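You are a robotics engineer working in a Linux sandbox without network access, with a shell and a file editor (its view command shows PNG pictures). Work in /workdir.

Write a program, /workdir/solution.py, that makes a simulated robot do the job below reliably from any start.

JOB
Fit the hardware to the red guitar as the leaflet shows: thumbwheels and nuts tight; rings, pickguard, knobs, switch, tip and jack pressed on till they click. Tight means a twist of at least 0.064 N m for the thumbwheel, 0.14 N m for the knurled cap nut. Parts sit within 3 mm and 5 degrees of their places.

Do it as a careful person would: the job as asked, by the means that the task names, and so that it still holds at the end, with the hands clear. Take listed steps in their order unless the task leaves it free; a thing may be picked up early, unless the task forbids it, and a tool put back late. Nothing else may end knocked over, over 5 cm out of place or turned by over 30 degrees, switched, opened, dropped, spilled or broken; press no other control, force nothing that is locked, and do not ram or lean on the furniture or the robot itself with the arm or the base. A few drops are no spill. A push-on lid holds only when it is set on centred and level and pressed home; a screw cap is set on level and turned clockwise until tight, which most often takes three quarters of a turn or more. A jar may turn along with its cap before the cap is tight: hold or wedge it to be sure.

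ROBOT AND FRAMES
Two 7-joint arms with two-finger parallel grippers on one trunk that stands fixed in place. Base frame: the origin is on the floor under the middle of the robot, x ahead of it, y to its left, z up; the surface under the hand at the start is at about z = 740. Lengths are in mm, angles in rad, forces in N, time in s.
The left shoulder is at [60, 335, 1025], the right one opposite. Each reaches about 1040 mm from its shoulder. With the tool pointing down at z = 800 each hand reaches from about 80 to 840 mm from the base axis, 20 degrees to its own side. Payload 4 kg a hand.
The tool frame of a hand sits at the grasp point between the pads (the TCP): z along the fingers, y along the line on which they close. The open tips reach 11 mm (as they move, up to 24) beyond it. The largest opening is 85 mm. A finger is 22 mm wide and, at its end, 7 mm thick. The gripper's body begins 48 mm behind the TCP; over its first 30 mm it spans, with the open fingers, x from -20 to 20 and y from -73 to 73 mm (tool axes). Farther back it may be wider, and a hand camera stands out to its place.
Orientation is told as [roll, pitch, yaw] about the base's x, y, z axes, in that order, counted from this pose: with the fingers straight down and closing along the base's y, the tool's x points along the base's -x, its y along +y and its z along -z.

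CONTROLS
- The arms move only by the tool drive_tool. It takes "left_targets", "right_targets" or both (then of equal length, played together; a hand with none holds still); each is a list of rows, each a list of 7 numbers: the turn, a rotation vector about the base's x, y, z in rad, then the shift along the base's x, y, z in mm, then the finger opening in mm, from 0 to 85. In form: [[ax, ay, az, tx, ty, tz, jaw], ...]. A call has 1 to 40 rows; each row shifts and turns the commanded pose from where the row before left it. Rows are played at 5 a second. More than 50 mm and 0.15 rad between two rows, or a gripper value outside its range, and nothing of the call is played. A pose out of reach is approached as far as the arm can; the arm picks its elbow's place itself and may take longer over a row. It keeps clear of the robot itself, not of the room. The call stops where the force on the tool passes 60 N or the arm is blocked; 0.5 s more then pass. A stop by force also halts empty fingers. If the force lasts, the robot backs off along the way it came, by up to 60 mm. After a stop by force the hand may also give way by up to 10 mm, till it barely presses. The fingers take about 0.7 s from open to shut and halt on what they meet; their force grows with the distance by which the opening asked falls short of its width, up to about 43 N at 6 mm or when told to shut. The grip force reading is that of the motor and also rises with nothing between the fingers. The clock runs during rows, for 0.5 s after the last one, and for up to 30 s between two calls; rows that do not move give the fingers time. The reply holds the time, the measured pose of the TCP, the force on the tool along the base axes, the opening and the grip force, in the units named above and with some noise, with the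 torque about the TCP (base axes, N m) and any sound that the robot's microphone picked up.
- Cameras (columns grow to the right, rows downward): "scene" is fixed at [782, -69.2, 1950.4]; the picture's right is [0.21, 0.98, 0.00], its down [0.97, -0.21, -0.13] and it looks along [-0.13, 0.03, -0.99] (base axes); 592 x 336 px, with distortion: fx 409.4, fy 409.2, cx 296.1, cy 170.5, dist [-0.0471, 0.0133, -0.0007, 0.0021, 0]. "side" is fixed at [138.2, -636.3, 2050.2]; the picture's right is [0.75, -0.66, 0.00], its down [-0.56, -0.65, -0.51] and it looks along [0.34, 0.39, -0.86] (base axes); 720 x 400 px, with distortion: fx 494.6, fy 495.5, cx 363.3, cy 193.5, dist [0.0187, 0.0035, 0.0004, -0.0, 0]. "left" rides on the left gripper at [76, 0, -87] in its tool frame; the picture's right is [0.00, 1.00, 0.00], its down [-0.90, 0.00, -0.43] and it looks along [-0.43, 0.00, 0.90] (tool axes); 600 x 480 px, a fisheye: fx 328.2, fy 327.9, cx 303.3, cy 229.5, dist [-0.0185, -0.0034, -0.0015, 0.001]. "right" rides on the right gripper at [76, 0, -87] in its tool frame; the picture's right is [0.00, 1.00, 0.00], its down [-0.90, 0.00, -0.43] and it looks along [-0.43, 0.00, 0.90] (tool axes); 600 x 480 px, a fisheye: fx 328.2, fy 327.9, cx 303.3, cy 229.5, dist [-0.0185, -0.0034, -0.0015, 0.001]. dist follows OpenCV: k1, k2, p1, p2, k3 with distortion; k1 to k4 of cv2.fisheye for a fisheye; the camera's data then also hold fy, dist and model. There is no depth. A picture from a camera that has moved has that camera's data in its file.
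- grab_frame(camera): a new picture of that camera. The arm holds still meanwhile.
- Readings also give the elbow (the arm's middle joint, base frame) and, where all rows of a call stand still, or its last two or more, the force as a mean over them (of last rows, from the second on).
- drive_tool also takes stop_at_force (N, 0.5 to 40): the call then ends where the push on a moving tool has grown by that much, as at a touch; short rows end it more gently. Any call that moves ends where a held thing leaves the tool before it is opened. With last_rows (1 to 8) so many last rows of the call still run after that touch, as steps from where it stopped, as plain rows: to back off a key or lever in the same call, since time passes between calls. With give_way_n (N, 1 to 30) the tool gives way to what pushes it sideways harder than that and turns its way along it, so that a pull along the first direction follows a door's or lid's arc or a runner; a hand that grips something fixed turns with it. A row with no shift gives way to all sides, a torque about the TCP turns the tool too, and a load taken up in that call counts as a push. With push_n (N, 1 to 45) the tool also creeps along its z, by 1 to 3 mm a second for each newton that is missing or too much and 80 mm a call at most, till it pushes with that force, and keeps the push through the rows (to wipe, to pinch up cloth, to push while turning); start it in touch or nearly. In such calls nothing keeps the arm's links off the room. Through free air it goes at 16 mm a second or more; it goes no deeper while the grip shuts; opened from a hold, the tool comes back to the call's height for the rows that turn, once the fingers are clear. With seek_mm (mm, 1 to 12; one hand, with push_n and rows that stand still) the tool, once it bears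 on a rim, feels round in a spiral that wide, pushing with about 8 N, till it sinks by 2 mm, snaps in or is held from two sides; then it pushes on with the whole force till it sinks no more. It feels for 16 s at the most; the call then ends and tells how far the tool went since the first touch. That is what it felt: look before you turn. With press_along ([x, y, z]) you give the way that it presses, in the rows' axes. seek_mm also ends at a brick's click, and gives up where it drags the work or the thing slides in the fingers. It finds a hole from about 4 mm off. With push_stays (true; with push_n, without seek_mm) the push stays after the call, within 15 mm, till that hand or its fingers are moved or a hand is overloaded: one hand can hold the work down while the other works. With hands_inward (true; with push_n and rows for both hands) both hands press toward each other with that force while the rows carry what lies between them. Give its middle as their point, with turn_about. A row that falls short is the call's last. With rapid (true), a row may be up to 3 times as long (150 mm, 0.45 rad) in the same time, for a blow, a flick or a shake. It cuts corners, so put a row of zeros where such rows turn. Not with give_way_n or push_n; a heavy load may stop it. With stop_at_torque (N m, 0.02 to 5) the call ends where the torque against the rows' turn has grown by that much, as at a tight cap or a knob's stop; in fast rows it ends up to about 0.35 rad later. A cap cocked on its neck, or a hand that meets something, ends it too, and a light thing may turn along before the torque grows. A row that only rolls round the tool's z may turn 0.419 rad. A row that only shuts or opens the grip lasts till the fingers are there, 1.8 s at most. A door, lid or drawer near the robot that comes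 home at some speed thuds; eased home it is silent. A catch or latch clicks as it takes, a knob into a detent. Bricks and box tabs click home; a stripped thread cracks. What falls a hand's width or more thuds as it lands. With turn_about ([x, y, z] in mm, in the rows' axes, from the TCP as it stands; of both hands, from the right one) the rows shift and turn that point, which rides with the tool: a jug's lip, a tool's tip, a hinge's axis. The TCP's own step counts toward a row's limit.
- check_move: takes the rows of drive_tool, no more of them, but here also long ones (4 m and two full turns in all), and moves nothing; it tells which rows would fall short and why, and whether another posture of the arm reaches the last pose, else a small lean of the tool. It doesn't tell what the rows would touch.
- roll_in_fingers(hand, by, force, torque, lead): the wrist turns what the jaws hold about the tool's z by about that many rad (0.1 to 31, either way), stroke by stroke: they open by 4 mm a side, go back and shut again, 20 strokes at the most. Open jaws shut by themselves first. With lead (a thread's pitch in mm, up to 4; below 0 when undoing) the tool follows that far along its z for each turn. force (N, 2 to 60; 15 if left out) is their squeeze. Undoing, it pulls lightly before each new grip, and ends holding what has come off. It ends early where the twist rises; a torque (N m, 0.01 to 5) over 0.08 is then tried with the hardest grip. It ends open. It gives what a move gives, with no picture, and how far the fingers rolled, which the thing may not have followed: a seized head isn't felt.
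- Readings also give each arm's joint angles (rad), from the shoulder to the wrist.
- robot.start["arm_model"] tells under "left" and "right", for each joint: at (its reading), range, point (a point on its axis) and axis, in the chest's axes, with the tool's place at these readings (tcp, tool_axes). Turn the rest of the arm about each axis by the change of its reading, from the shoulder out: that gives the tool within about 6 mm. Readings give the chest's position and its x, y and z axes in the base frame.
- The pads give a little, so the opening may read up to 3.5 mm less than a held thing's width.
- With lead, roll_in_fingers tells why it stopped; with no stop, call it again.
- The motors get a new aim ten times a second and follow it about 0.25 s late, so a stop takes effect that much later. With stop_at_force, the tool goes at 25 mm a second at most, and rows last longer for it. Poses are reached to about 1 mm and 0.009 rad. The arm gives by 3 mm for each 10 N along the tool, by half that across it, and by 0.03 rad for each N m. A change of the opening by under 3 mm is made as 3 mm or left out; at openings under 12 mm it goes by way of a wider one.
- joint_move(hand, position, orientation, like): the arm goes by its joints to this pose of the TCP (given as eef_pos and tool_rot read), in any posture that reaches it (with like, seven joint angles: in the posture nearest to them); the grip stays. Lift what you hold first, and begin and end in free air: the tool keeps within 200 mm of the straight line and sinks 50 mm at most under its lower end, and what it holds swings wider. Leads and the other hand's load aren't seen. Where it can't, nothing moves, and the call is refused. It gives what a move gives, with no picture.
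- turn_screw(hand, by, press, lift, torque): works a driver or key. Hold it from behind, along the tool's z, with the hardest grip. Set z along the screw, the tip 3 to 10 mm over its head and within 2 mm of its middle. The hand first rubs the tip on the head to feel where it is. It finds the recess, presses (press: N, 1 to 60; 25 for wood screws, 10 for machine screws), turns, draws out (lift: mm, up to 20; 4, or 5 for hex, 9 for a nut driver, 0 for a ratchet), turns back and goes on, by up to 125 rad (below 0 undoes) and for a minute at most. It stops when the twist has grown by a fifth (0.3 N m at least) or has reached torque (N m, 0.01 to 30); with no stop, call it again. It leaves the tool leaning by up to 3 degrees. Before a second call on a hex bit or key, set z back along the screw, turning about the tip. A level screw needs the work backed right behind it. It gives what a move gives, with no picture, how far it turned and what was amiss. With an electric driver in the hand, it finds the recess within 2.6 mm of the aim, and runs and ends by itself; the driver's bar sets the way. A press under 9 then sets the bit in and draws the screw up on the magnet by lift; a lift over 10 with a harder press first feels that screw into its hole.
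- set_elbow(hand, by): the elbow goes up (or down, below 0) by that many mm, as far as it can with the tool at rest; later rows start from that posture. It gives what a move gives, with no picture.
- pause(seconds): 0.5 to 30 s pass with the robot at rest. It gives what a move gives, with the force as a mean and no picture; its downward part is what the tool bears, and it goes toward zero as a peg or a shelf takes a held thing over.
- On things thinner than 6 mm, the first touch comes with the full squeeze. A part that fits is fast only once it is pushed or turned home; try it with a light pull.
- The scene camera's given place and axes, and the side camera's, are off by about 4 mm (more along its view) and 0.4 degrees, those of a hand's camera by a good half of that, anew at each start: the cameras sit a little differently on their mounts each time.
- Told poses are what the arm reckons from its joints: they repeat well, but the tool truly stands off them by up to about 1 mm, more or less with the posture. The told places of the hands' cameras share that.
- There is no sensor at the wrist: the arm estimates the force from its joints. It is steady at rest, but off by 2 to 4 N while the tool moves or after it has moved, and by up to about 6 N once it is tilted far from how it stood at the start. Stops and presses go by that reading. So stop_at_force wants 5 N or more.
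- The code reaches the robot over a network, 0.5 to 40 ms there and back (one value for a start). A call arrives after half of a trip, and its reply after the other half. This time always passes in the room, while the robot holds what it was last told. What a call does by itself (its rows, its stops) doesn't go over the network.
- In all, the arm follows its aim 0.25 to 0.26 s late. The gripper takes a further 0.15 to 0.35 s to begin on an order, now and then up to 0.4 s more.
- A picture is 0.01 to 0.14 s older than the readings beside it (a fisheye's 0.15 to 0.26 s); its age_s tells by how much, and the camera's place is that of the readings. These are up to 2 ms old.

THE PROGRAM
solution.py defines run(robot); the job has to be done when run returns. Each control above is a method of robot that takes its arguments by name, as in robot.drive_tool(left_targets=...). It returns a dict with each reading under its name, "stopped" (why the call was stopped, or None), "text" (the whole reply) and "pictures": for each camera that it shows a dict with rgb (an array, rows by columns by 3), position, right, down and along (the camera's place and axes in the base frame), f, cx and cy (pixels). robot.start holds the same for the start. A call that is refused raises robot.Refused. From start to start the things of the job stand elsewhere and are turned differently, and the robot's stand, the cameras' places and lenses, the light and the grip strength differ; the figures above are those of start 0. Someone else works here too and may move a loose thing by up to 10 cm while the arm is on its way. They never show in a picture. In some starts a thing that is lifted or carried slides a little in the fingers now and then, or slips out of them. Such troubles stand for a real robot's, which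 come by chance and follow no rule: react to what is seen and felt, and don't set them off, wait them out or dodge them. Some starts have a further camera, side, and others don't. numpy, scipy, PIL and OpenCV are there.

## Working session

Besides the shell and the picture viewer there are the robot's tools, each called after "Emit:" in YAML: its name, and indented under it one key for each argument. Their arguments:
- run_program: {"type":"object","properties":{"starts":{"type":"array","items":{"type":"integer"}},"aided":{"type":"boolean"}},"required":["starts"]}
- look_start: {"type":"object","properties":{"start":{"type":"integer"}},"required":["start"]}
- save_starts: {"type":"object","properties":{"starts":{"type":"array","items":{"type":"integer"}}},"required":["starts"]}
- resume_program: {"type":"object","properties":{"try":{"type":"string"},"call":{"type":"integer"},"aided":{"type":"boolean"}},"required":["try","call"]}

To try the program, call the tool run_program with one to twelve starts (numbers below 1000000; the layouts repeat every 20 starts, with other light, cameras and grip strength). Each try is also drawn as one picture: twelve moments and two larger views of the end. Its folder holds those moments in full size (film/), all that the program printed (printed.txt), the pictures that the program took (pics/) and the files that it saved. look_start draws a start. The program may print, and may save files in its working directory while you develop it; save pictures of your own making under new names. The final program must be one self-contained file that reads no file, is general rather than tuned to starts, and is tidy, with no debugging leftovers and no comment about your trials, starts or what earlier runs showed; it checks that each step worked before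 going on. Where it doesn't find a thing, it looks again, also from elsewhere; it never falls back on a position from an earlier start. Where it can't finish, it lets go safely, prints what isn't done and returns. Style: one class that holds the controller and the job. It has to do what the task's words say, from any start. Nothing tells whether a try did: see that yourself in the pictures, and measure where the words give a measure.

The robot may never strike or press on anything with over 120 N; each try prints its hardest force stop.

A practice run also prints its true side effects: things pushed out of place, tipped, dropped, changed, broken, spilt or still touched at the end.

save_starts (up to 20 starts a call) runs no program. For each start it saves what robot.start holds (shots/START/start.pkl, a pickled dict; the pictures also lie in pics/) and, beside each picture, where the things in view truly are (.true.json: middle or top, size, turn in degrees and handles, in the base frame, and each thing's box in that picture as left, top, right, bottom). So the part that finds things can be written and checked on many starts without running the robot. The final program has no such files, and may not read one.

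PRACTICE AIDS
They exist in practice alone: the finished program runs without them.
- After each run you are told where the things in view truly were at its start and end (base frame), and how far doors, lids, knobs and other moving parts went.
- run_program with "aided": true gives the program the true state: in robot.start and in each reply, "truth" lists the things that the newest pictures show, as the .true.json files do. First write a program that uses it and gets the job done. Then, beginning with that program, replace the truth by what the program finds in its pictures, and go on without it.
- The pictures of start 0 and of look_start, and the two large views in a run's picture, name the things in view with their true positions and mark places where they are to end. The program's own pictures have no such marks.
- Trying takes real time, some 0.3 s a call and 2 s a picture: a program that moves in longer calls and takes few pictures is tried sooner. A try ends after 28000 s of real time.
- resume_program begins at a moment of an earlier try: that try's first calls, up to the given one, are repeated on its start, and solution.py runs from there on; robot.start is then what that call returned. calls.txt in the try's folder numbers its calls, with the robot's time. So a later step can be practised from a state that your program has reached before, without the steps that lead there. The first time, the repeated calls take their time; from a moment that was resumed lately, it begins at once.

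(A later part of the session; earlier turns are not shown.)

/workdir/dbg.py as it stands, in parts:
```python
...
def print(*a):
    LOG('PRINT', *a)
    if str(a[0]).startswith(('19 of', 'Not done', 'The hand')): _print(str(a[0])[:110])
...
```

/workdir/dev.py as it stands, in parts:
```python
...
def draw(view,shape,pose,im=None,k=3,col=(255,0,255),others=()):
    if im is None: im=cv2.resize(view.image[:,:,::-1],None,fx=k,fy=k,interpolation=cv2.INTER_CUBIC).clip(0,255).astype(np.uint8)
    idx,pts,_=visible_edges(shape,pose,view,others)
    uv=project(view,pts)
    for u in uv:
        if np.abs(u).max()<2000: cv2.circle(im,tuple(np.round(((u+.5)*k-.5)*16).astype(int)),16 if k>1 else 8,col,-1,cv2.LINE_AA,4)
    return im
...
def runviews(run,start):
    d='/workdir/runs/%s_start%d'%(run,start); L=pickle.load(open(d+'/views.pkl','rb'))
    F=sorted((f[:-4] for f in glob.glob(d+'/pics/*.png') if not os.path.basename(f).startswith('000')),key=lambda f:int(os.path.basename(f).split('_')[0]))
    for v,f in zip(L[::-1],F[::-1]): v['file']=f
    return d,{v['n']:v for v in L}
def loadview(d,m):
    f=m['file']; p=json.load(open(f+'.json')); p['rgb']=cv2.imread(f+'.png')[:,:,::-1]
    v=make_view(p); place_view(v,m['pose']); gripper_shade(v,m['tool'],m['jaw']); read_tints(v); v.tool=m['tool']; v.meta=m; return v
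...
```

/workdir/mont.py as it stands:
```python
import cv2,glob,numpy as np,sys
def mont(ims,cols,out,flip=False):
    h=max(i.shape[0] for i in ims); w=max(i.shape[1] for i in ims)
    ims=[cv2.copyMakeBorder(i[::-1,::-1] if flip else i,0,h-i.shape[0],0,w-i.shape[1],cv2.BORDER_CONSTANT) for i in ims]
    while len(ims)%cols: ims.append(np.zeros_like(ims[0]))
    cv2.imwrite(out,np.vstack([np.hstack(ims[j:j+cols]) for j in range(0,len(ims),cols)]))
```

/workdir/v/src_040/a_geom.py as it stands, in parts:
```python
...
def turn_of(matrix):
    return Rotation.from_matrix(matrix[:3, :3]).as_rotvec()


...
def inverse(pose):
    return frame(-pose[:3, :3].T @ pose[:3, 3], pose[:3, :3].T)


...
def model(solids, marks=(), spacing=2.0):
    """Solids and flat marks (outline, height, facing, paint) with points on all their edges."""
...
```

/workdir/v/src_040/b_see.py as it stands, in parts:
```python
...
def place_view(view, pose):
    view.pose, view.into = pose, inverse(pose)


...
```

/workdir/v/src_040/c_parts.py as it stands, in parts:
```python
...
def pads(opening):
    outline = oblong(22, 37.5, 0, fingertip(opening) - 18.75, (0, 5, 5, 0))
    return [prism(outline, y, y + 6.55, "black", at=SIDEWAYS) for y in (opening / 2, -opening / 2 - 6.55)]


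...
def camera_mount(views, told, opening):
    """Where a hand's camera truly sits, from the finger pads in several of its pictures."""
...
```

```bash
cd /workdir && cat src/c_parts.py src/ca_tint.py
```

```text
# The things of the job. A part's frame stands in the middle of its underside. The guitar's lies on its top,
# with x toward the tail and y toward the long horn.

TABLE = 740.0
BOARD = 8.0
BODY = 44.0
HOLLOW = 18.0


def disc(diameter, low, high, paint, bevel=(0, 0), x=0.0, y=0.0):
    return prism(circle(diameter, x, y, 24 if diameter > 8 else 12), low, high, paint, bevel)


def dot(diameter, z, paint, x=0.0, y=0.0, facing=1):
    return circle(diameter, x, y, 12), z, facing, paint


def pickup_model(wide, paint, rows):
    return model([prism(oblong(wide - 0.4, 69.5, radii=1.5), 0, 30, paint, (1.2, 1.2))],
                 [dot(4.8, 30.2, "steel", x, 10.2 * (i - 2.5)) for x in rows for i in range(6)], 2.5)


def bores(diameter, top, places):
    return [dot(diameter, z, "bore", 0, y, facing) for y in places for z, facing in ((top, 1), (0, -1))]


SHAPES = {
    "thumbwheel": model([disc(17.8, 0, 8, "steel", (0.8, 0.8))], bores(5.4, 8, [0]), 1.5),
    "saddle bridge": model(
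        [prism(oblong(13.6, 89.6), 0, 10.4, "gold")]
        + [prism(oblong(6, 8, 0, 10 * (i - 2.5)), 10.4, 13.6, "steel", (0, 0.7)) for i in range(6)],
        bores(5.9, 10.4, (-37, 37))),
    "tailpiece bar": model(
        [prism(oblong(18.8, 105.6), 0, 12, "gold"), prism(oblong(17, 57, radii=1.5), 12, 16.5, "gold", (0, 1.5))],
        bores(7.1, 12, (-41, 41))),
    "cap nut": model([disc(20.8, 0, 14, "gold", (0.5, 1.2))], [dot(6.5, 0, "bore", facing=-1)], 1.5),
    "twin-coil pickup": pickup_model(38, "black", (-9, 9)),
    "slim pickup": pickup_model(18, "cream", (0,)),
    "covered pickup": pickup_model(38, "gold", (-9, 9)),
    "pickup ring": model(
        [prism(oblong(47, 90, radii=1), 0, 7.5, "cream", hole=oblong(39.4, 71.5))],
        [dot(3.9, 7.5, "gold", x, y) for x in (-18.2, 18.2) for y in (-40.7, 40.7)], 2.5),
    "pickguard": model(
        [prism(rounded([(-51.2, 17), (-59.2, -11.8), (-41.2, -32.6), (30, -32.6), (56.1, -6), (56.2, 17)],
                       (2, 5, 12, 15, 5, 2)), 9, 11.5, "cream")]
        + [disc(d, 0, 9, "black", x=x, y=y) for d, x, y in ((11.3, -36.5, 0), (11.3, 36.5, 0), (9, 0, -22))],
        [dot(6, 11.5, "gold", x) for x in (-36.5, 36.5)], 2.5),
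    "control plate": model(
        [prism(oblong(149.4, 31.6, radii=(15.7, 15.7, 7.4, 7.4)), 14, 17, "gold")]
        + [disc(d, low, high, paint, x=x) for x in (-50, 0, 50)
           for d, low, high, paint in ((23, 0, 14, "mirror"), (12.3, 17, 20, "steel"), (6, 20, 32.5, "steel"))],
        spacing=2.5),
    "control knob": model([disc(21.6, 0, 17, "black", (0.5, 1.5))],
                          [dot(14, 17.3, "gold"), dot(6.5, 0, "bore", facing=-1)], 1.5),
    "jack": model([disc(18.4, 0, 16, "mirror"), disc(29.8, 16, 18.3, "gold"), disc(16.8, 18.3, 27.4, "gold")],
                  [dot(5.8, 27.4, "bore")], 1.5),
    "switch": model([disc(20.4, 0, 16, "mirror"), disc(33.9, 16, 19, "cream"), disc(15.6, 19, 28, "gold"),
                     disc(4, 28, 39, "steel", (0, 0.7))], spacing=1.5),
    "switch tip": model([disc(12.6, 0, 20, "orange", (0.3, 3.5))], [dot(4.6, 0, "bore", facing=-1)], 1.2),
}


def grip(width, across, low, high, x=0.0, y=0.0, keep=(0, 0, 0, -1)):
    """Faces to hold a part by, across one of its axes or round (None); they reach from low to high.

    The pads keep to the points p of the part's frame where p @ keep[:3] is over keep[3]."""
    patch = np.linspace((x, y, low), (x, y, high), 9)
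    if across == 2:
        patch = patch.mean(0) + np.linspace((-7, 0, 0), (7, 0, 0), 9)
    if across is not None:
        patch = np.vstack([patch + along * np.eye(3)[int(across != 1)] for along in (-7, 0, 7)])
    return SimpleNamespace(width=width, across=across, patch=patch, middle=patch.mean(0), keep=np.array(keep))


def kind(repeats, leans, tips, *grips):
    """repeats is the turn after which a part looks the same; leans are the tilts at which it can be set down
    where it can't be set upright, the most useful first.

    It is fitted with the first of its grips, the fingertips as high above its underside as tips says."""
    leans = (0, *leans)
    return SimpleNamespace(repeats=repeats, leans=leans, lies=[lean for lean in leans if lean != ON_END], tips=tips,
                           grips=grips)


ON_END = 1.2  # a long part that is let go of at this tilt falls onto its underside
ANY_WAY = (PI / 2, PI)
BY_ENDS = grip(69.5, 1, 2, 28)
TWO_FACED = "thumbwheel"  # looks the same upside down, but then slides past the thread of its post
KINDS = {
    "thumbwheel": kind(0, ANY_WAY, 1.7, grip(17.8, None, 0.5, 7.5)),
    "saddle bridge": kind(PI, (ON_END, PI / 2, 2.42, PI), 2.5, *(grip(13.6, 0, 0, 10.4, y=y) for y in (0, -27, 27)),
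                          *(grip(10.4, 2, 0, 10.4, y=37 * end, keep=(0, end, 0, 30)) for end in (-1, 1))),
    "tailpiece bar": kind(PI, (ON_END, *ANY_WAY), 2.5, *(grip(18.8, 0, 0, 12, y=y) for y in (0, -30, 30)),
                          *(grip(12, 2, 0, 12, y=45 * end, keep=(0, end, 0, 30)) for end in (-1, 1))),
    "cap nut": kind(0, ANY_WAY, 6.5, grip(20.8, None, 0.5, 13)),
    "twin-coil pickup": kind(PI, ANY_WAY, 20.5, grip(37.6, 0, 10, 29), BY_ENDS),
    "slim pickup": kind(PI, ANY_WAY, 20.5, grip(17.6, 0, 10, 29), BY_ENDS),
    "covered pickup": kind(PI, ANY_WAY, 20.5, grip(37.6, 0, 10, 29), BY_ENDS),
    "pickup ring": kind(PI, (ON_END, PI), 1.7, grip(47, 0, 0, 7.5),
                        *(grip(3.8, 0, 0, 7.5, x=x) for x in (-21.6, 21.6)),
                        *(grip(47, 0, 0, 7.5, y=y) for y in (-32, 32))),
    "pickguard": kind(2 * PI, (ON_END, PI), 5, grip(49.6, 1, 9, 11.5, y=-7.8),
                      *(grip(11.3, None, 0, 8, x=x, keep=(0, 0, -1, -8.2)) for x in (-36.5, 36.5))),
    "control plate": kind(2 * PI, (1.27, 2.3, PI, ON_END), 12, grip(31.6, 1, 14, 17),
                          grip(6, None, 23, 32, keep=(0, 0, 1, 23)), grip(23, None, 0, 13, keep=(0, 0, -1, -13)),
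                          *(grip(3, 2, 14, 17, x=68 * end, keep=(end, 0, 0, 62.5)) for end in (-1, 1))),
    "control knob": kind(0, ANY_WAY, 5, grip(21.6, None, 0.5, 15.5)),
    "jack": kind(0, (1.23, 2.19, PI), 19.7, grip(16.8, None, 19, 27.4, keep=(0, 0, 1, 19.3)),
                 grip(29.8, None, 16, 18.3)),
    "switch": kind(0, (1.17, 2.21), 20.4, grip(15.6, None, 20, 28, keep=(0, 0, 1, 20)), grip(33.9, None, 16, 19)),
    "switch tip": kind(0, ANY_WAY, 6, grip(12.6, None, 3, 17)),
}


def fitting(entry, rest, torque=0.0, click=None):
    """How a part goes on: it engages at entry and comes to rest at rest, both above its seat.

    Then it is screwed down to a torque, or pressed till it clicks; click is the opening at which the
    fingertips can press on it from above."""
    return SimpleNamespace(entry=entry, rest=rest, torque=torque, click=click)


FITS = {
    "thumbwheel": fitting(22.8, 2.8, torque=0.14),
    "saddle bridge": fitting(14.8, 0),
    "tailpiece bar": fitting(20, 0),
    "cap nut": fitting(8, 6.2, torque=0.22),
    "twin-coil pickup": fitting(18, 0),
    "slim pickup": fitting(18, 0),
    "covered pickup": fitting(18, 0),
    "pickup ring": fitting(12, 0.3, click=41),
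    "pickguard": fitting(6, 1.3, click=0),
    "control plate": fitting(14, 2),
    "control knob": fitting(10.5, 1, click=0),
    "jack": fitting(16, 1.2, click=0),
    "switch": fitting(16, 1.2, click=17),
    "switch tip": fitting(11, 1, click=0),
}
PITCH = 1.0


def step(name, x, y, z, on=None):
    """A part's seat on the guitar, or on a part that was fitted before it."""
    return SimpleNamespace(name=name, seat=level(x, y, z), on=on)


STEPS = [
    step("thumbwheel", 70, 37, 0), step("thumbwheel", 70, -37, 0),
    step("saddle bridge", 70, 0, 8),
    step("tailpiece bar", 116, 0, 0),
    step("cap nut", 116, 41, 12), step("cap nut", 116, -41, 12),
    step("covered pickup", -90, 0, -18), step("slim pickup", -35, 0, -18), step("twin-coil pickup", 20, 0, -18),
    step("pickup ring", -90, 0, 0), step("pickup ring", 20, 0, 0),
    step("pickguard", -72.5, -77, 0),
    step("control plate", 88, -111, -14),
    *(step("control knob", x, 0, 22, "control plate") for x in (-50, 0, 50)),
    step("jack", 170, -40, -16), step("switch", -130, 92, -16),
    step("switch tip", 0, 0, 28, "switch"),
]

CAVITIES = {
    "covered pickup": oblong(39.2, 71.2, -90, 0, 1.9),
    "slim pickup": oblong(19.2, 71.2, -35, 0, 1.9),
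    "twin-coil pickup": oblong(39.2, 71.2, 20, 0, 1.9),
    "control plate": oblong(125.1, 25.2, 88, -111, (12.5, 12.5, 6.2, 6.2)),
    "switch": oblong(21.6, 21.6, -130, 92, (10.7, 10.7, 5.2, 5.2)),
    "jack": oblong(19.6, 19.6, 170, -40, (9.7, 9.7, 5.2, 5.2)),
}
NECK_POCKET = oblong(58, 62, -144, 0)
POSTS = [disc(d, 0, high, "gold", (0, 1), x, side * y)
         for d, high, x, y in ((5.1, 22.8, 70, 37), (5.9, 20, 116, 41)) for side in (1, -1)]
PEGS = [disc(4.8, 0, 6, "gold", (0, 0.7), x, -77) for x in (-109, -36)]
GUITAR_OUTLINE = np.array([
    (-172, -28), (-164, -45), (-161, -56), (-164, -67), (-176, -90), (-171, -108), (-157, -120), (-140, -125),
    (-120, -128), (-51, -121), (-27, -122), (-5, -129), (59, -154), (85, -160), (110, -160), (139, -154), (166, -138),
    (183, -118), (196, -93), (202, -69), (205, -32), (205, 5), (201, 52), (188, 94), (175, 118), (158, 138),
    (135, 152), (105, 160), (72, 158), (53, 151), (0, 123), (-29, 117), (-60, 119), (-119, 134), (-145, 134),
    (-180, 124), (-200, 113), (-209, 103), (-210, 89), (-207, 78), (-200, 69), (-182, 59), (-174, 49)], float)
INSET = GUITAR_OUTLINE - 8 * unit(GUITAR_OUTLINE)
WALLS = [model([prism(np.vstack([GUITAR_OUTLINE[[i - 1, i]], INSET[[i, i - 1]]]), -BODY, -2)], spacing=20)
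         for i in range(len(GUITAR_OUTLINE))]
FIXTURES = [model([solid]) for solid in POSTS + PEGS + [prism(hole, -0.5, 0, "black") for hole in CAVITIES.values()]]


def guitar_model(covered=()):
    """The edges of the bare body that stay in sight while the named parts cover their cavities."""
    rims = [(outline, 0, 1, None) for name, outline in CAVITIES.items() if name not in covered]
    return model(POSTS + PEGS, rims, 2.5)


# The gripper, in the tool frame

SIDEWAYS = frame(axes=[[1, 0, 0], [0, 0, -1], [0, 1, 0]])
EDGEWAYS = frame(axes=[[0, 0, 1], [1, 0, 0], [0, 1, 0]])


def fingertip(opening):
    """How far the fingers reach beyond the tool's centre point at an opening."""
    return np.sqrt(56.8 ** 2 - (opening / 2 - 5.5) ** 2) - 32


def pads(opening):
    outline = oblong(22, 37.5, 0, fingertip(opening) - 18.75, (0, 5, 5, 0))
    return [prism(outline, y, y + 6.55, "black", at=SIDEWAYS) for y in (opening / 2, -opening / 2 - 6.55)]


def linkage(opening):
    """Solids that enclose the gripper behind its pads."""
    y, z = opening / 2, fingertip(opening)
    profiles = [
        (8, [(y + 6, z - 5), (y + 10, z - 6), (y + 14, z - 14), (y + 15, z - 40), (y + 6, z - 40)]),
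        (14, [(y + 1, z - 38), (y + 9, z - 37), (y + 30, z - 43), (y + 34, z - 52), (y + 1, z - 52)]),
        (20, [(y + 3, z - 53), (y + 15, z - 53), (22, -77), (6, -77)]),
        (14, [(y + 20, z - 45), (y + 33, z - 46), (74, z - 72), (72, -95), (20, -95)]),
    ]
    solids = [prism(oblong(62, 84), -80, -64), prism(circle(90, corners=12), -150, -80)]
    for half, profile in profiles:
        for side in (1, -1):
            solids.append(prism(hull_of(np.multiply(profile, (side, 1))), -half, half, at=EDGEWAYS))
    return solids


def gripper_shade(view, hand_pose, opening):
    """Marks the pixels of a hand camera's view that neither the gripper nor the picture's rim spoils."""
    rows, columns = view.clear.shape
    clear = np.zeros((rows, columns), np.uint8)
    cv2.circle(clear, tuple(int(c) for c in view.centre), int(view.focal[0] * 0.99), 1, -1)
    cv2.rectangle(clear, (0, 0), (columns - 1, rows - 1), 0, 3)
    for solid in pads(opening) + linkage(opening):
        rim = along_outline(solid.outline, 3)[0]
        points = np.vstack([carry(solid.at, np.c_[rim, np.full(len(rim), z)])
                            for z in np.linspace(solid.low, solid.high, 5)] + [solid.corners])
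        points = carry(hand_pose, points)
        points = points[carry(view.into, points)[:, 2] > 3]
        if len(points):
            cv2.fillConvexPoly(clear, cv2.convexHull(np.round(project(view, points)).astype(np.int32)), 0)
    view.clear = cv2.erode(clear, np.ones((5, 5), np.uint8))


def camera_mount(views, told, opening):
    """Where a hand's camera truly sits, from the finger pads in several of its pictures."""
    view = SimpleNamespace(**vars(views[0]))
    view.image = np.median([v.image for v in views], 0).astype(np.float32)
    view.clear = np.ones_like(view.clear)
    place_view(view, told)
    shape = model(pads(opening), spacing=1.5)
    shape.edges[:, 12] = 0
    shape.edges = shape.edges[shape.edges[:, 2] > fingertip(opening) - 34]
    lever = np.eye(6)
    lever[3:, :3] = np.cross(told[:3, 3] - shape.middle, np.eye(3)).T
    spread = lever @ np.diag(np.repeat([0.004, 3.0], 3) ** 2) @ lever.T
    error, share = max((fit(shape, frame((x, y, 0)), [view, view], spread, (8, 5, 3, 2, 2), expected=np.eye(4))
                        for x in (-4, 0, 4) for y in (-3, 0, 3)), key=lambda result: result[1])
    return inverse(error) @ told, share


# Colours, as the logarithms of red over green, of blue over green and of green, counted from the table's.
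# Each tint is a chain of colours, from shade to glare, with the tolerance around it.

TINTS = {
    "table": ([(0.0, 0.0, -1.1), (0.0, 0.0, 0.22), (0.07, 0.04, 0.36)], (0.04, 0.04, 0.1)),
    "wood": ([(0.4, -0.14, -0.9), (0.37, -0.1, -0.15), (0.33, -0.05, 0.05), (0.3, -0.02, 0.1)], (0.032, 0.05, 0.1)),
    "red": ([(1.2, 0.14, -1.7), (1.45, 0.14, -1.3), (0.9, 0.14, -0.7), (0.55, 0.14, -0.22), (0.42, 0.14, 0.0)],
            (0.06, 0.06, 0.2)),
    "gold": ([(0.55, -0.9, -0.9), (0.38, -0.6, -0.3), (0.2, -0.55, -0.4), (0.33, -0.55, 0.15), (0.22, -0.2, 0.3),
              (0.2, 0.12, 0.4)], (0.08, 0.15, 0.2)),
    "black": ([(0.3, 0.0, -1.6), (0.15, 0.05, -1.4), (0.22, 0.11, -0.9), (0.21, 0.13, -0.45)], (0.08, 0.08, 0.2)),
    "steel": ([(0.21, 0.11, -0.5), (0.21, 0.12, 0.45)], (0.07, 0.07, 0.15)),
    "cream": ([(0.27, -0.09, -0.25), (0.25, -0.05, 0.15), (0.21, 0.12, 0.45), (0.21, 0.1, 0.1)], (0.05, 0.07, 0.12)),
    "mirror": ([(0.05, 0.0, -0.7), (0.22, 0.08, -0.6), (0.21, 0.12, 0.45)], (0.1, 0.1, 0.2)),
    "bore": ([(0.3, 0.0, -1.6), (0.22, 0.1, -0.5), (0.5, -0.8, -1.2), (0.35, -0.5, -0.5)], (0.1, 0.15, 0.2)),
    "orange": ([(0.75, -0.9, -0.9), (0.58, -0.85, -0.25), (0.54, -0.55, 0.05), (0.3, -0.3, 0.15)], (0.08, 0.17, 0.2)),
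}
GLARE = (0.21, 0.12, 0.42)
KNOWN = 1  # the place in the table of tints that speaks neither for nor against any paint
PAINTS = list(TINTS) + ["thing", "raised"]
TINT_LOW, TINT_STEP, TINT_STEPS = np.array([-0.5, -1.4, -2.2]), np.array([0.0125, 0.02, 0.1]), (170, 100, 32)


def tint_table():
    """For every colour, how well it suits each paint; "thing" is whatever isn't table, board or guitar."""
    colours = TINT_LOW + TINT_STEP * (np.indices(TINT_STEPS).reshape(3, -1).T + 0.5)
    suits = []
    for chain, tolerance in TINTS.values():
        points, chain = colours / tolerance, np.divide(chain, tolerance)
        off = np.inf
        for start, way in zip(chain, np.diff(chain, axis=0)):
            along = np.clip((points - start) @ way / (way @ way), 0, 1)
            off = np.minimum(off, np.sum((points - start - along[:, None] * way) ** 2, 1))
        suits.append(np.exp(-0.5 * off))
    suits = np.array(suits).T
    ground = suits[:, :3] / (suits[:, :3].sum(1) + 0.4 * suits[:, 3:].max(1) + 0.03)[:, None]
    thing = 1 - ground.sum(1, keepdims=True)
    table = np.c_[ground, thing * np.sqrt(suits[:, 3:]), thing, thing[:, 0] + ground[:, 2]]
    table[KNOWN] = 0.4
    return np.round(255 * table).astype(np.uint8).T.reshape(len(PAINTS), -1)


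TINT_TABLE = tint_table()


def read_tints(view):
    """Gives each pixel of a view its place in the table of tints."""
    red, green, blue = np.moveaxis(np.log(view.image + 12), -1, 0)
    colours = np.dstack([red - green, blue - green, green])
    greenish = (red + blue - 2 * green < -0.2) & (np.maximum(red, blue) - green < 0.04) & (blue - green > -0.4)
    table = greenish & (green > 4.2) & (view.clear > 0)
    colours -= np.median(colours[table], 0) if table.sum() > 1500 else (-0.2, -0.14, 5.25)
    colours[view.image.min(2) > 232] = GLARE
    steps = np.clip((colours - TINT_LOW) / TINT_STEP, 0, np.subtract(TINT_STEPS, 1)).astype(int)
    view.tints = np.ravel_multi_index(np.moveaxis(steps, -1, 0), TINT_STEPS).astype(np.float32)
    view.tints[view.clear == 0] = 0


def tints_at(view, points):
    """The places in the table of tints of what a view shows at some points; nought where it shows nothing."""
    return sample(view.tints, project(view, points), False).astype(int)


def suit(paint, tints):
    return TINT_TABLE[PAINTS.index(paint)][tints] / np.float32(255)
```

```bash
cd /workdir && cat dbg.py dev.py x7.py; cat lg.sh sm.sh; ls runs/043_start1008
```

```text
# ---- development wrapper (not part of the final program) ----
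import pickle, time, os, json, traceback
cv2.setNumThreads(1)
CAP, DROP = 3600, 0.0
class Proxy:
    def __init__(s, robot): s.r = robot; s.start = robot.start; s.Refused = robot.Refused; s.n = 0
    def __getattr__(s, k):
        def f(**a):
            try: r = getattr(s.r, k)(**a)
            except s.Refused as e: LOG('REFUSED', k, str(e)[:200]); raise
            s.n += 1
            if (r.get('clock') or 0) > CAP: raise SystemExit
            if k == 'grab_frame' and r.get('truth'): JOB.__class__.truth = r['truth']
            if k == 'joint_move': LOG('   joint_move', np.array(r[JOB.hand + '_joint angles']))
            if r.get('heard'): LOG('   heard', r['heard'])
            if r.get('stopped') and 'as much as was asked' not in r['stopped']: LOG('   stopped', r['stopped'][:200])
            if k == 'roll_in_fingers': LOG('   rolled', r.get('fingers rolled'), r.get('strokes'), 'by', round(a['by'], 1), (inverse(JOB.guitar) @ frame(r[JOB.hand + '_eef_pos']))[:3, 3], r[JOB.hand + '_contact_force'])
            ex = {q: v for q, v in r.items() if not q.startswith(('left', 'right', 'chest', 'stopped', 'fingers r', 'strokes')) and q not in ('text', 'pictures', 'truth', 'clock', 'heard', 'taken') and v is not None}
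            if ex: LOG('   extra', str(ex)[:260])
            return r
        return f
def fmt(x):
    if isinstance(x, (float, np.floating)): return '%.2f' % x
    if isinstance(x, np.ndarray): return '[' + ' '.join('%.1f' % v for v in x.ravel()) + ']'
    return str(x)
def LOG(*a):
    with open('dbg.txt', 'a') as f: f.write('%d %.0f ' % (JOB.robot.n, JOB.state.get('clock') or 0) + ' '.join(map(fmt, a)) + '\n')
def desc(t): return '%s %s y%.0f t%.0f s%.2f' % (t.name, fmt(carry(t.pose, SHAPES[t.name].middle)), np.degrees(yaw_of(t.pose)), np.degrees(tilt_of(t.pose)), t.sure)
_print = print
def print(*a):
    LOG('PRINT', *a)
    if str(a[0]).startswith(('19 of', 'Not done', 'The hand')): _print(str(a[0])[:110])
class Dbg(GuitarJob):
    views = []; truth = None; dropping = False; dropped = set()
    def look(s):
        v = super().look(); s.views.append(dict(n=s.robot.n, hand=s.hand, pose=v.pose, tool=v.tool, jaw=s.width(), guitar=s.guitar, load=s.load and (s.load.name, s.load.held))); return v
    def snap(s):
        d = {k: v for k, v in vars(s).items() if k not in ('robot', 'state', 'cells', 'table', 'free', 'clutter')}
        pickle.dump(d, open('state%d.pkl' % s.robot.n, 'wb')); pickle.dump(s.views, open('views.pkl', 'wb'))
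    def survey(s):
        if os.path.exists('/workdir/resume.json') and not s.robot.start.get('clock') == 0:
            r = json.load(open('/workdir/resume.json'))
            vars(s).update(pickle.load(open(r['dir'] + '/static.pkl', 'rb'))); vars(s).update(pickle.load(open(r['dir'] + '/state%d.pkl' % r['call'], 'rb'))); s.robot.n = r['call']
            s.skip = len(s.fitted)
        else:
            super().survey(); s.skip = 0
            LOG('guitar', s.guitar[:3, 3], np.degrees(yaw_of(s.guitar)), 'cpu', time.process_time())
            for t in s.loose: LOG('  ', desc(t))
        pickle.dump({k: getattr(s, k) for k in ('cells', 'table', 'free', 'clutter')}, open('static.pkl', 'wb'))
    def install(s, step):
        if s.skip: s.skip -= 1; return
        LOG('== STEP', len(s.fitted) + 1, step.name, 'cpu', time.process_time()); s.snap(); super().install(step)
    def inspect(s, t):
        r = super().inspect(t); LOG(' inspect', desc(t), '->', r and desc(r), r and np.array(r.terms) * 10, r and ['%s t%.0f y%.0f %.2f' % (q.name[:5], np.degrees(tilt_of(q.pose)), np.degrees(yaw_of(q.pose)), q.sure) for q in s.report if q.name != r.name or q.pose[:3, 2] @ r.pose[:3, 2] < .8 or (KINDS[r.name].repeats > 4 and q.pose[:3, 0] @ r.pose[:3, 0] < 0)][:1]); s.report = (); return r
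    def discover(s, views, where, name=None):
        if name is None: return super().discover(views, where)
        LOG(' search', name, len(views)); old = list(s.loose); super().discover(views, where, name)
        LOG('   truth', [(q.get('centre'), q.get('tilt')) for q in (s.truth['things'] if isinstance(s.truth, dict) else s.truth or ()) if name in str(q.get('name'))])
        for t in s.loose:
            if not any(t is o for o in old): LOG('   new', desc(t))
    def take_hold(s, t, p):
        g = t.pose @ p.grasp; LOG(' pick', p.hand, 'pitch', np.degrees(np.arctan2(-g[2, 0], -g[2, 2])), 'cost', p.cost, 'open', p.opening, 'to', p.spot[:3, 3] if hasattr(p, 'spot') else 'seat', 'q3', s.state[p.hand + '_joint angles'][2])
        super().take_hold(t, p); LOG('   width', s.load.width, 'held', s.load.held[:3, 3])
    def grip(s, o):
        super().grip(o); o == 0 and not s.load and LOG('   shut to', s.width())
    def sight_load(s, v):
        r = super().sight_load(v); d = inverse(s.load.gripped); LOG('   load slid', *r, (s.load.held - s.load.gripped)[:3, 3], np.degrees(turn_of(s.load.held @ d))); s.views[-1]['load'] = (s.load.name, s.load.held); return r
    def sight_guitar(s, v, o):
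        g = s.guitar; r = super().sight_guitar(v, o); r = r and fit(s.guitar_shape(), s.guitar, [v], (1e-4,) * 6, (2,), o)[1]; p = carry(inverse(g), o[0][1][:3, 3]); LOG('   guitar', r, carry(s.guitar, p) - carry(g, p)); s.views[-1]['guitar'] = s.guitar; return r
    def push(s, f, **o):
        super().push(f, **o); LOG('   push', f, o or '', s.load and (inverse(s.guitar) @ s.pose() @ s.load.held)[:3, 3], s.state[s.hand + '_contact_force'])
    def confirm(s, step, *a):
        try: super().confirm(step, *a)
        finally: LOG('   confirm', *getattr(s, 'report', ()))
    def drag(s, t):
        p = plan_drag(t.name, t.pose, s.scene(t)); LOG(' DRAG', desc(t), p and (p[0], p[1][:3, 3], p[1][:3, 2], p[2])); super().drag(t)
    def set_down(s, p):
        super().set_down(p); LOG('   set down', desc(s.loose[-1]))
    def travel(s, goal):
        if s.load and DROP and len(s.fitted) not in s.dropped:
            s.dropped.add(len(s.fitted)); s.__class__.dice = np.random.default_rng(int(abs(s.aim[0, 3]) * 1000)); s.__class__.dropping = s.dice.random() < DROP
        try: super().travel(goal)
        finally: s.__class__.dropping = False
    def move(s, pose, *a, **k):
        if s.dropping and s.load and length((pose - s.aim)[:2, 3]) > 100:
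            P = way_between(s.hand, s.aim, pose, s.twist(), 28); n = int(s.dice.integers(3, 11)); P = [*P, P[-1], P[-1], P[-1]][:n + 2]; w = s.width()
            rows = [[*map(float, turn_of(q @ inverse(p))), *map(float, (q - p)[:3, 3]), 0.0 if i < len(P) - 4 else min(w + 14, 85)] for i, (p, q) in enumerate(zip(P, P[1:]))]
            s.hear(s.robot.drive_tool(**{s.hand + '_targets': rows})); s.aim = s.pose(); s.jaw = rows[-1][-1]
            LOG(' DROP', s.load.name, s.aim[:3, 3], carry(inverse(s.guitar), s.aim[:3, 3])); s.load, s.last_seen = None, np.r_[s.aim[:2, 3], TABLE + BOARD]
            raise RuntimeError('dropped on purpose')
        r = super().move(pose, *a, **k)
        if k.get('stop_at_force') == 9 and length(s.pose()[:3, 3] - pose[:3, 3]) > 2.5 or 'push_n' in k and k.get('step') == 4: LOG('   short', s.pose()[:3, 3] - pose[:3, 3], s.state[s.hand + '_contact_force'], str(s.state['stopped'])[:60], s.state[s.hand + '_joint angles'])
        return r
def run(robot):
    global JOB
    JOB = Dbg(Proxy(robot))
    try: JOB.run()
    except SystemExit: _print('CAP')
    except Exception: LOG(traceback.format_exc()); _print(traceback.format_exc()[-600:])
    finally: JOB.snap(); LOG('END cpu', time.process_time())
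import pickle,glob,os
for f in sorted(glob.glob('/workdir/src/[a-f]*.py')): exec(compile(open(f).read(),f,'exec'))
from mont import mont
def draw(view,shape,pose,im=None,k=3,col=(255,0,255),others=()):
    if im is None: im=cv2.resize(view.image[:,:,::-1],None,fx=k,fy=k,interpolation=cv2.INTER_CUBIC).clip(0,255).astype(np.uint8)
    idx,pts,_=visible_edges(shape,pose,view,others)
    uv=project(view,pts)
    for u in uv:
        if np.abs(u).max()<2000: cv2.circle(im,tuple(np.round(((u+.5)*k-.5)*16).astype(int)),16 if k>1 else 8,col,-1,cv2.LINE_AA,4)
    return im
def crop(view,shape,pose,n=300,pad=1.25,others=(),dots=True):
    c=carry(pose,shape.middle); u=project(view,c[None])[0]; r=pad*shape.radius*330/length(c-view.pose[:3,3]); k=n/(2*r)
    M=np.array([[k,0,n/2-k*u[0]],[0,k,n/2-k*u[1]]])
    im=cv2.warpAffine(view.image[:,:,::-1],M,(n,n),flags=cv2.INTER_CUBIC).clip(0,255).astype(np.uint8)
    if dots:
        f=seek_edges(shape,pose,view,2,others)
        for p in f.pixels@M[:,:2].T+M[:,2]: cv2.circle(im,tuple(np.round(p*16).astype(int)),16,(255,0,255),-1,cv2.LINE_AA,4)
    return im
def cornermask(v):
    y,x=np.mgrid[:480,:600]; v.clear[np.hypot(x-v.centre[0],y-v.centre[1])>325]=0; v.clear[:3]=0; v.clear[-3:]=0; v.clear[:,:3]=0; v.clear[:,-3:]=0
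def viewof(p):
    v=make_view(p); place_view(v,p['pose']); gripper_shade(v,p["tool"],p["jaw"]); read_tints(v); v.tag=p['tag']; v.cam=p['cam']; return v
def survey(s):
    L,T=pickle.load(open('/workdir/v/survey%d.pkl'%s,'rb')); return [viewof(p) for p in L],T
import json
def runviews(run,start):
    d='/workdir/runs/%s_start%d'%(run,start); L=pickle.load(open(d+'/views.pkl','rb'))
    F=sorted((f[:-4] for f in glob.glob(d+'/pics/*.png') if not os.path.basename(f).startswith('000')),key=lambda f:int(os.path.basename(f).split('_')[0]))
    for v,f in zip(L[::-1],F[::-1]): v['file']=f
    return d,{v['n']:v for v in L}
def loadview(d,m):
    f=m['file']; p=json.load(open(f+'.json')); p['rgb']=cv2.imread(f+'.png')[:,:,::-1]
    v=make_view(p); place_view(v,m['pose']); gripper_shade(v,m['tool'],m['jaw']); read_tints(v); v.tool=m['tool']; v.meta=m; return v
def loadjob(d,call):
    J=GuitarJob(SimpleNamespace(start={})); vars(J).update(pickle.load(open(d+'/static.pkl','rb'))); vars(J).update(pickle.load(open(d+'/state%d.pkl'%call,'rb'))); return J
def on_height(view, pixels, z):
    rays, eye = rays_of(view, pixels), view.pose[:3, 3]
    return eye + rays * ((z - eye[2]) / np.minimum(rays[:, 2], -1e-3))[:, None]


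# test of the recovery when no click is heard: the first press of some parts is left out or its click is ignored
CAP = 5000
def press_home(s, step):
    k = len(s.fitted)
    if k not in s.dropped:
        s.dropped.add(k); mode = (int(abs(s.guitar[0, 3]) * 10) // 7 + k) % 3
        if mode == 0:
            LOG('PRINT TEST no press'); s.let_go(7); return False
        if mode == 1:
            GuitarJob.press_home(s, step); LOG('PRINT TEST click ignored'); return False
    return GuitarJob.press_home(s, step)
Dbg.press_home = press_home
#!/bin/bash
# lg.sh run start step [lines]
awk -v s="STEP $3 " 'index($0,"== STEP"){p=index($0,s)>0} p' /workdir/runs/$1_start$2/dbg.txt | cut -c1-${5:-190} | head -${4:-60}
#!/bin/bash
# sm.sh run start : compact trouble summary
grep -E "== STEP|PRINT (The|Not)|DRAG|DROP|Traceback" /workdir/runs/$1_start$2/dbg.txt | awk '/== STEP/{h=$1" STEP "$5" "$6" "$7; next} {if(h){print h; h=""} n=$1; $1="";$2=""; t=$0; if ($3=="DRAG") t=" DRAG"; if(t!=p){print "   " n $0; } p=t}' | grep -v "on purpose" | cut -c1-${3:-130}
calls.txt
dbg.txt
film
film.png
pics
printed.txt
solution.py
state41.pkl
state411.pkl
static.pkl
views.pkl
```

```bash
cd /workdir && head -60 runs/043_start1008/dbg.txt | cut -c1-200; cat > m1.py <<'E'
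import sys
from dev import *
run,start=sys.argv[1],int(sys.argv[2])
d,V=runviews(run,start)
ms=list(V.values())
ims=[]
for hand in ('right','left'):
    L=[m for m in ms if m['hand']==hand]
    # the sweep: 8 consecutive views
    if hand=='right': S=[m for m in L if m['guitar'] is None][:8]
    else: S=[m for m in L if m['guitar'] is None][-8:]
    if hand=='right': S=[m for m in L if m['guitar'] is None][-8:]
    views=[loadview(d,m) for m in S]
    told=inverse(views[0].tool)@views[0].told
    mount,share=camera_mount(views[2:],told,S[0]['jaw'])
    print(hand,len(L),'share',share,'shift',(mount-told)[:3,3].round(2),'turn',np.degrees(turn_of(mount@inverse(told))).round(2))
    v=SimpleNamespace(**vars(views[2])); v.image=np.median([q.image for q in views[2:]],0).astype(np.float32); place_view(v,mount)
    shape = model(pads(S[0]['jaw']), spacing=1.5)
    im=draw(v,shape,np.eye(4),k=2)
    ims.append(im[300:800])
cv2.imwrite('v/a.png',np.vstack(ims))
E
python m1.py 043 1008
```

```text
2 8    joint_move [-1.3 0.2 -0.7 1.8 0.1 1.1 2.2]
4 14    joint_move [-1.3 0.2 -0.7 1.8 0.2 1.2 2.2]
41 59 guitar [439.2 112.1 784.2] -89.60 cpu 27.82
41 59    control plate [718.1 406.8 756.5] y96 t2 s0.27
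41 59    cap nut [675.2 -257.3 750.7] y-59 t90 s0.14
41 59    cap nut [629.4 -267.4 752.1] y46 t91 s0.22
41 59    pickguard [655.0 574.8 745.5] y148 t1 s0.41
41 59    control knob [537.8 -219.0 761.6] y1 t1 s0.17
41 59    jack [532.2 -288.9 768.5] y5 t2 s0.19
41 59    thumbwheel [530.6 -371.9 748.7] y0 t0 s0.26
41 59    pickup ring [549.3 412.8 751.0] y170 t0 s0.46
41 59    tailpiece bar [483.9 -181.2 760.7] y126 t177 s0.29
41 59    twin-coil pickup [481.9 631.2 754.6] y15 t0 s0.75
41 59    control knob [438.2 -236.0 762.9] y-5 t0 s0.14
41 59    pickup ring [454.5 441.6 750.5] y90 t0 s0.74
41 59    jack [406.8 -409.1 755.9] y-3 t9 s0.21
41 59    thumbwheel [361.6 -232.4 755.9] y-1 t1 s0.33
41 59    cap nut [371.9 -310.0 760.0] y-3 t91 s0.19
41 59    slim pickup [347.5 420.9 762.2] y132 t1 s0.75
41 59    control knob [312.3 -184.6 761.6] y5 t2 s0.25
41 59    saddle bridge [311.4 -320.4 758.1] y18 t174 s0.23
41 59    covered pickup [297.9 519.9 762.5] y135 t0 s0.50
41 59 == STEP 1 thumbwheel cpu 27.83
43 87    joint_move [-1.3 0.2 -0.7 1.8 0.2 1.2 2.2]
50 102  inspect thumbwheel [361.6 -232.4 755.9] y-1 t1 s0.33 -> thumbwheel [362.4 -231.9 752.0] y-180 t0 s0.30 [5.2 7.9 8.1 8.2 1.7] ['thumb t180 y115 0.29']
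50 102  pick right pitch 0.00 cost 0.26 open 31.80 to seat q3 -0.72
58 113    shut to 16.80
58 113    width 16.80 held [-0.7 0.0 26.9]
63 120    load slid 1.52 0.58 [-1.5 -0.1 -0.3] [0.0 -0.1 0.0]
63 120    guitar False [0.0 0.0 0.0]
65 122 PRINT The thumbwheel: the guitar is no longer where it was seen
68 126    load slid 1.45 0.51 [-1.4 -0.1 -0.3] [0.0 -0.0 0.0]
72 133    set down thumbwheel [609.6 -77.6 744.0] y120 t0 s1.00
81 146  inspect thumbwheel [609.6 -77.6 744.0] y120 t0 s1.00 -> thumbwheel [613.0 -76.2 746.6] y-179 t0 s0.20 [4.2 7.3 8.9 8.2 25.4] ['thumb t89 y140 0.12']
81 146  pick right pitch -0.00 cost 0.01 open 31.80 to seat q3 -0.69
89 160    shut to 16.50
89 160    width 16.50 held [-0.1 0.0 26.5]
94 166    load slid 1.11 0.63 [-1.1 0.0 -0.2] [0.0 0.0 -0.0]
94 166    guitar 0.28 [-3.4 -0.8 -0.3]
96 168    load slid 1.11 0.59 [-1.1 0.0 -0.2] [0.1 0.1 -0.0]
96 168    guitar 0.30 [-0.3 -2.5 -0.2]
99 172    push 6  [69.3 36.8 25.6] [0.7, 0.9, 6.0]
100 172    stopped stopped in row 7 (right hand): it sank and bears again, or is held from two sides; the commanded pose is now the measured one
100 172    extra {'the right tool went since the first touch': [-5.2, -1.0, -4.7]}
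100 179    push 10 {'seek_mm': 3} [70.4 32.1 20.7] [-0.4, 0.6, 1.7]
101 181    push 6  [69.9 32.4 20.4] [-2.1, 0.2, 7.1]
104 183    load slid 1.40 0.57 [-1.4 -0.1 -0.3] [-0.0 0.1 0.0]
104 183    guitar 0.29 [0.6 2.7 0.2]
106 184    load slid 1.39 0.60 [-1.4 -0.1 -0.3] [-0.0 0.0 0.0]
106 184    guitar 0.30 [-1.1 -2.8 -0.1]
109 189    push 6  [69.8 37.4 24.9] [2.0, 0.1, 6.6]
110 189    stopped stopped in row 7 (right hand): it sank and bears again, or is held from two sides; the commanded pose is now the measured one
110 189    extra {'the right tool went since the first touch': [-10.3, -4.0, -10.0]}
110 201    push 10 {'seek_mm': 3} [73.1 27.4 15.0] [2.3, 0.5, 2.7]
111 203    push 6  [73.1 27.4 14.9] [1.2, 0.1, 5.8]
114 206    load slid 1.54 0.53 [-1.5 -0.1 -0.3] [-0.0 -0.1 0.0]
114 206    guitar 0.27 [0.5 2.9 0.1]
116 207    load slid 1.54 0.50 [-1.5 -0.0 -0.3] [0.0 -0.1 -0.0]
116 207    guitar 0.29 [-0.5 -3.1 -0.1]
119 212    push 6  [69.4 37.2 24.8] [0.7, 1.9, 6.1]
right 73 share 0.4995777547635617 shift [ 2.56 -2.5   1.86] turn [-0.11  0.03  0.12]
left 8 share 0.9089846671469702 shift [-0.67  0.28  0.1 ] turn [-0.    0.03 -0.09]
```

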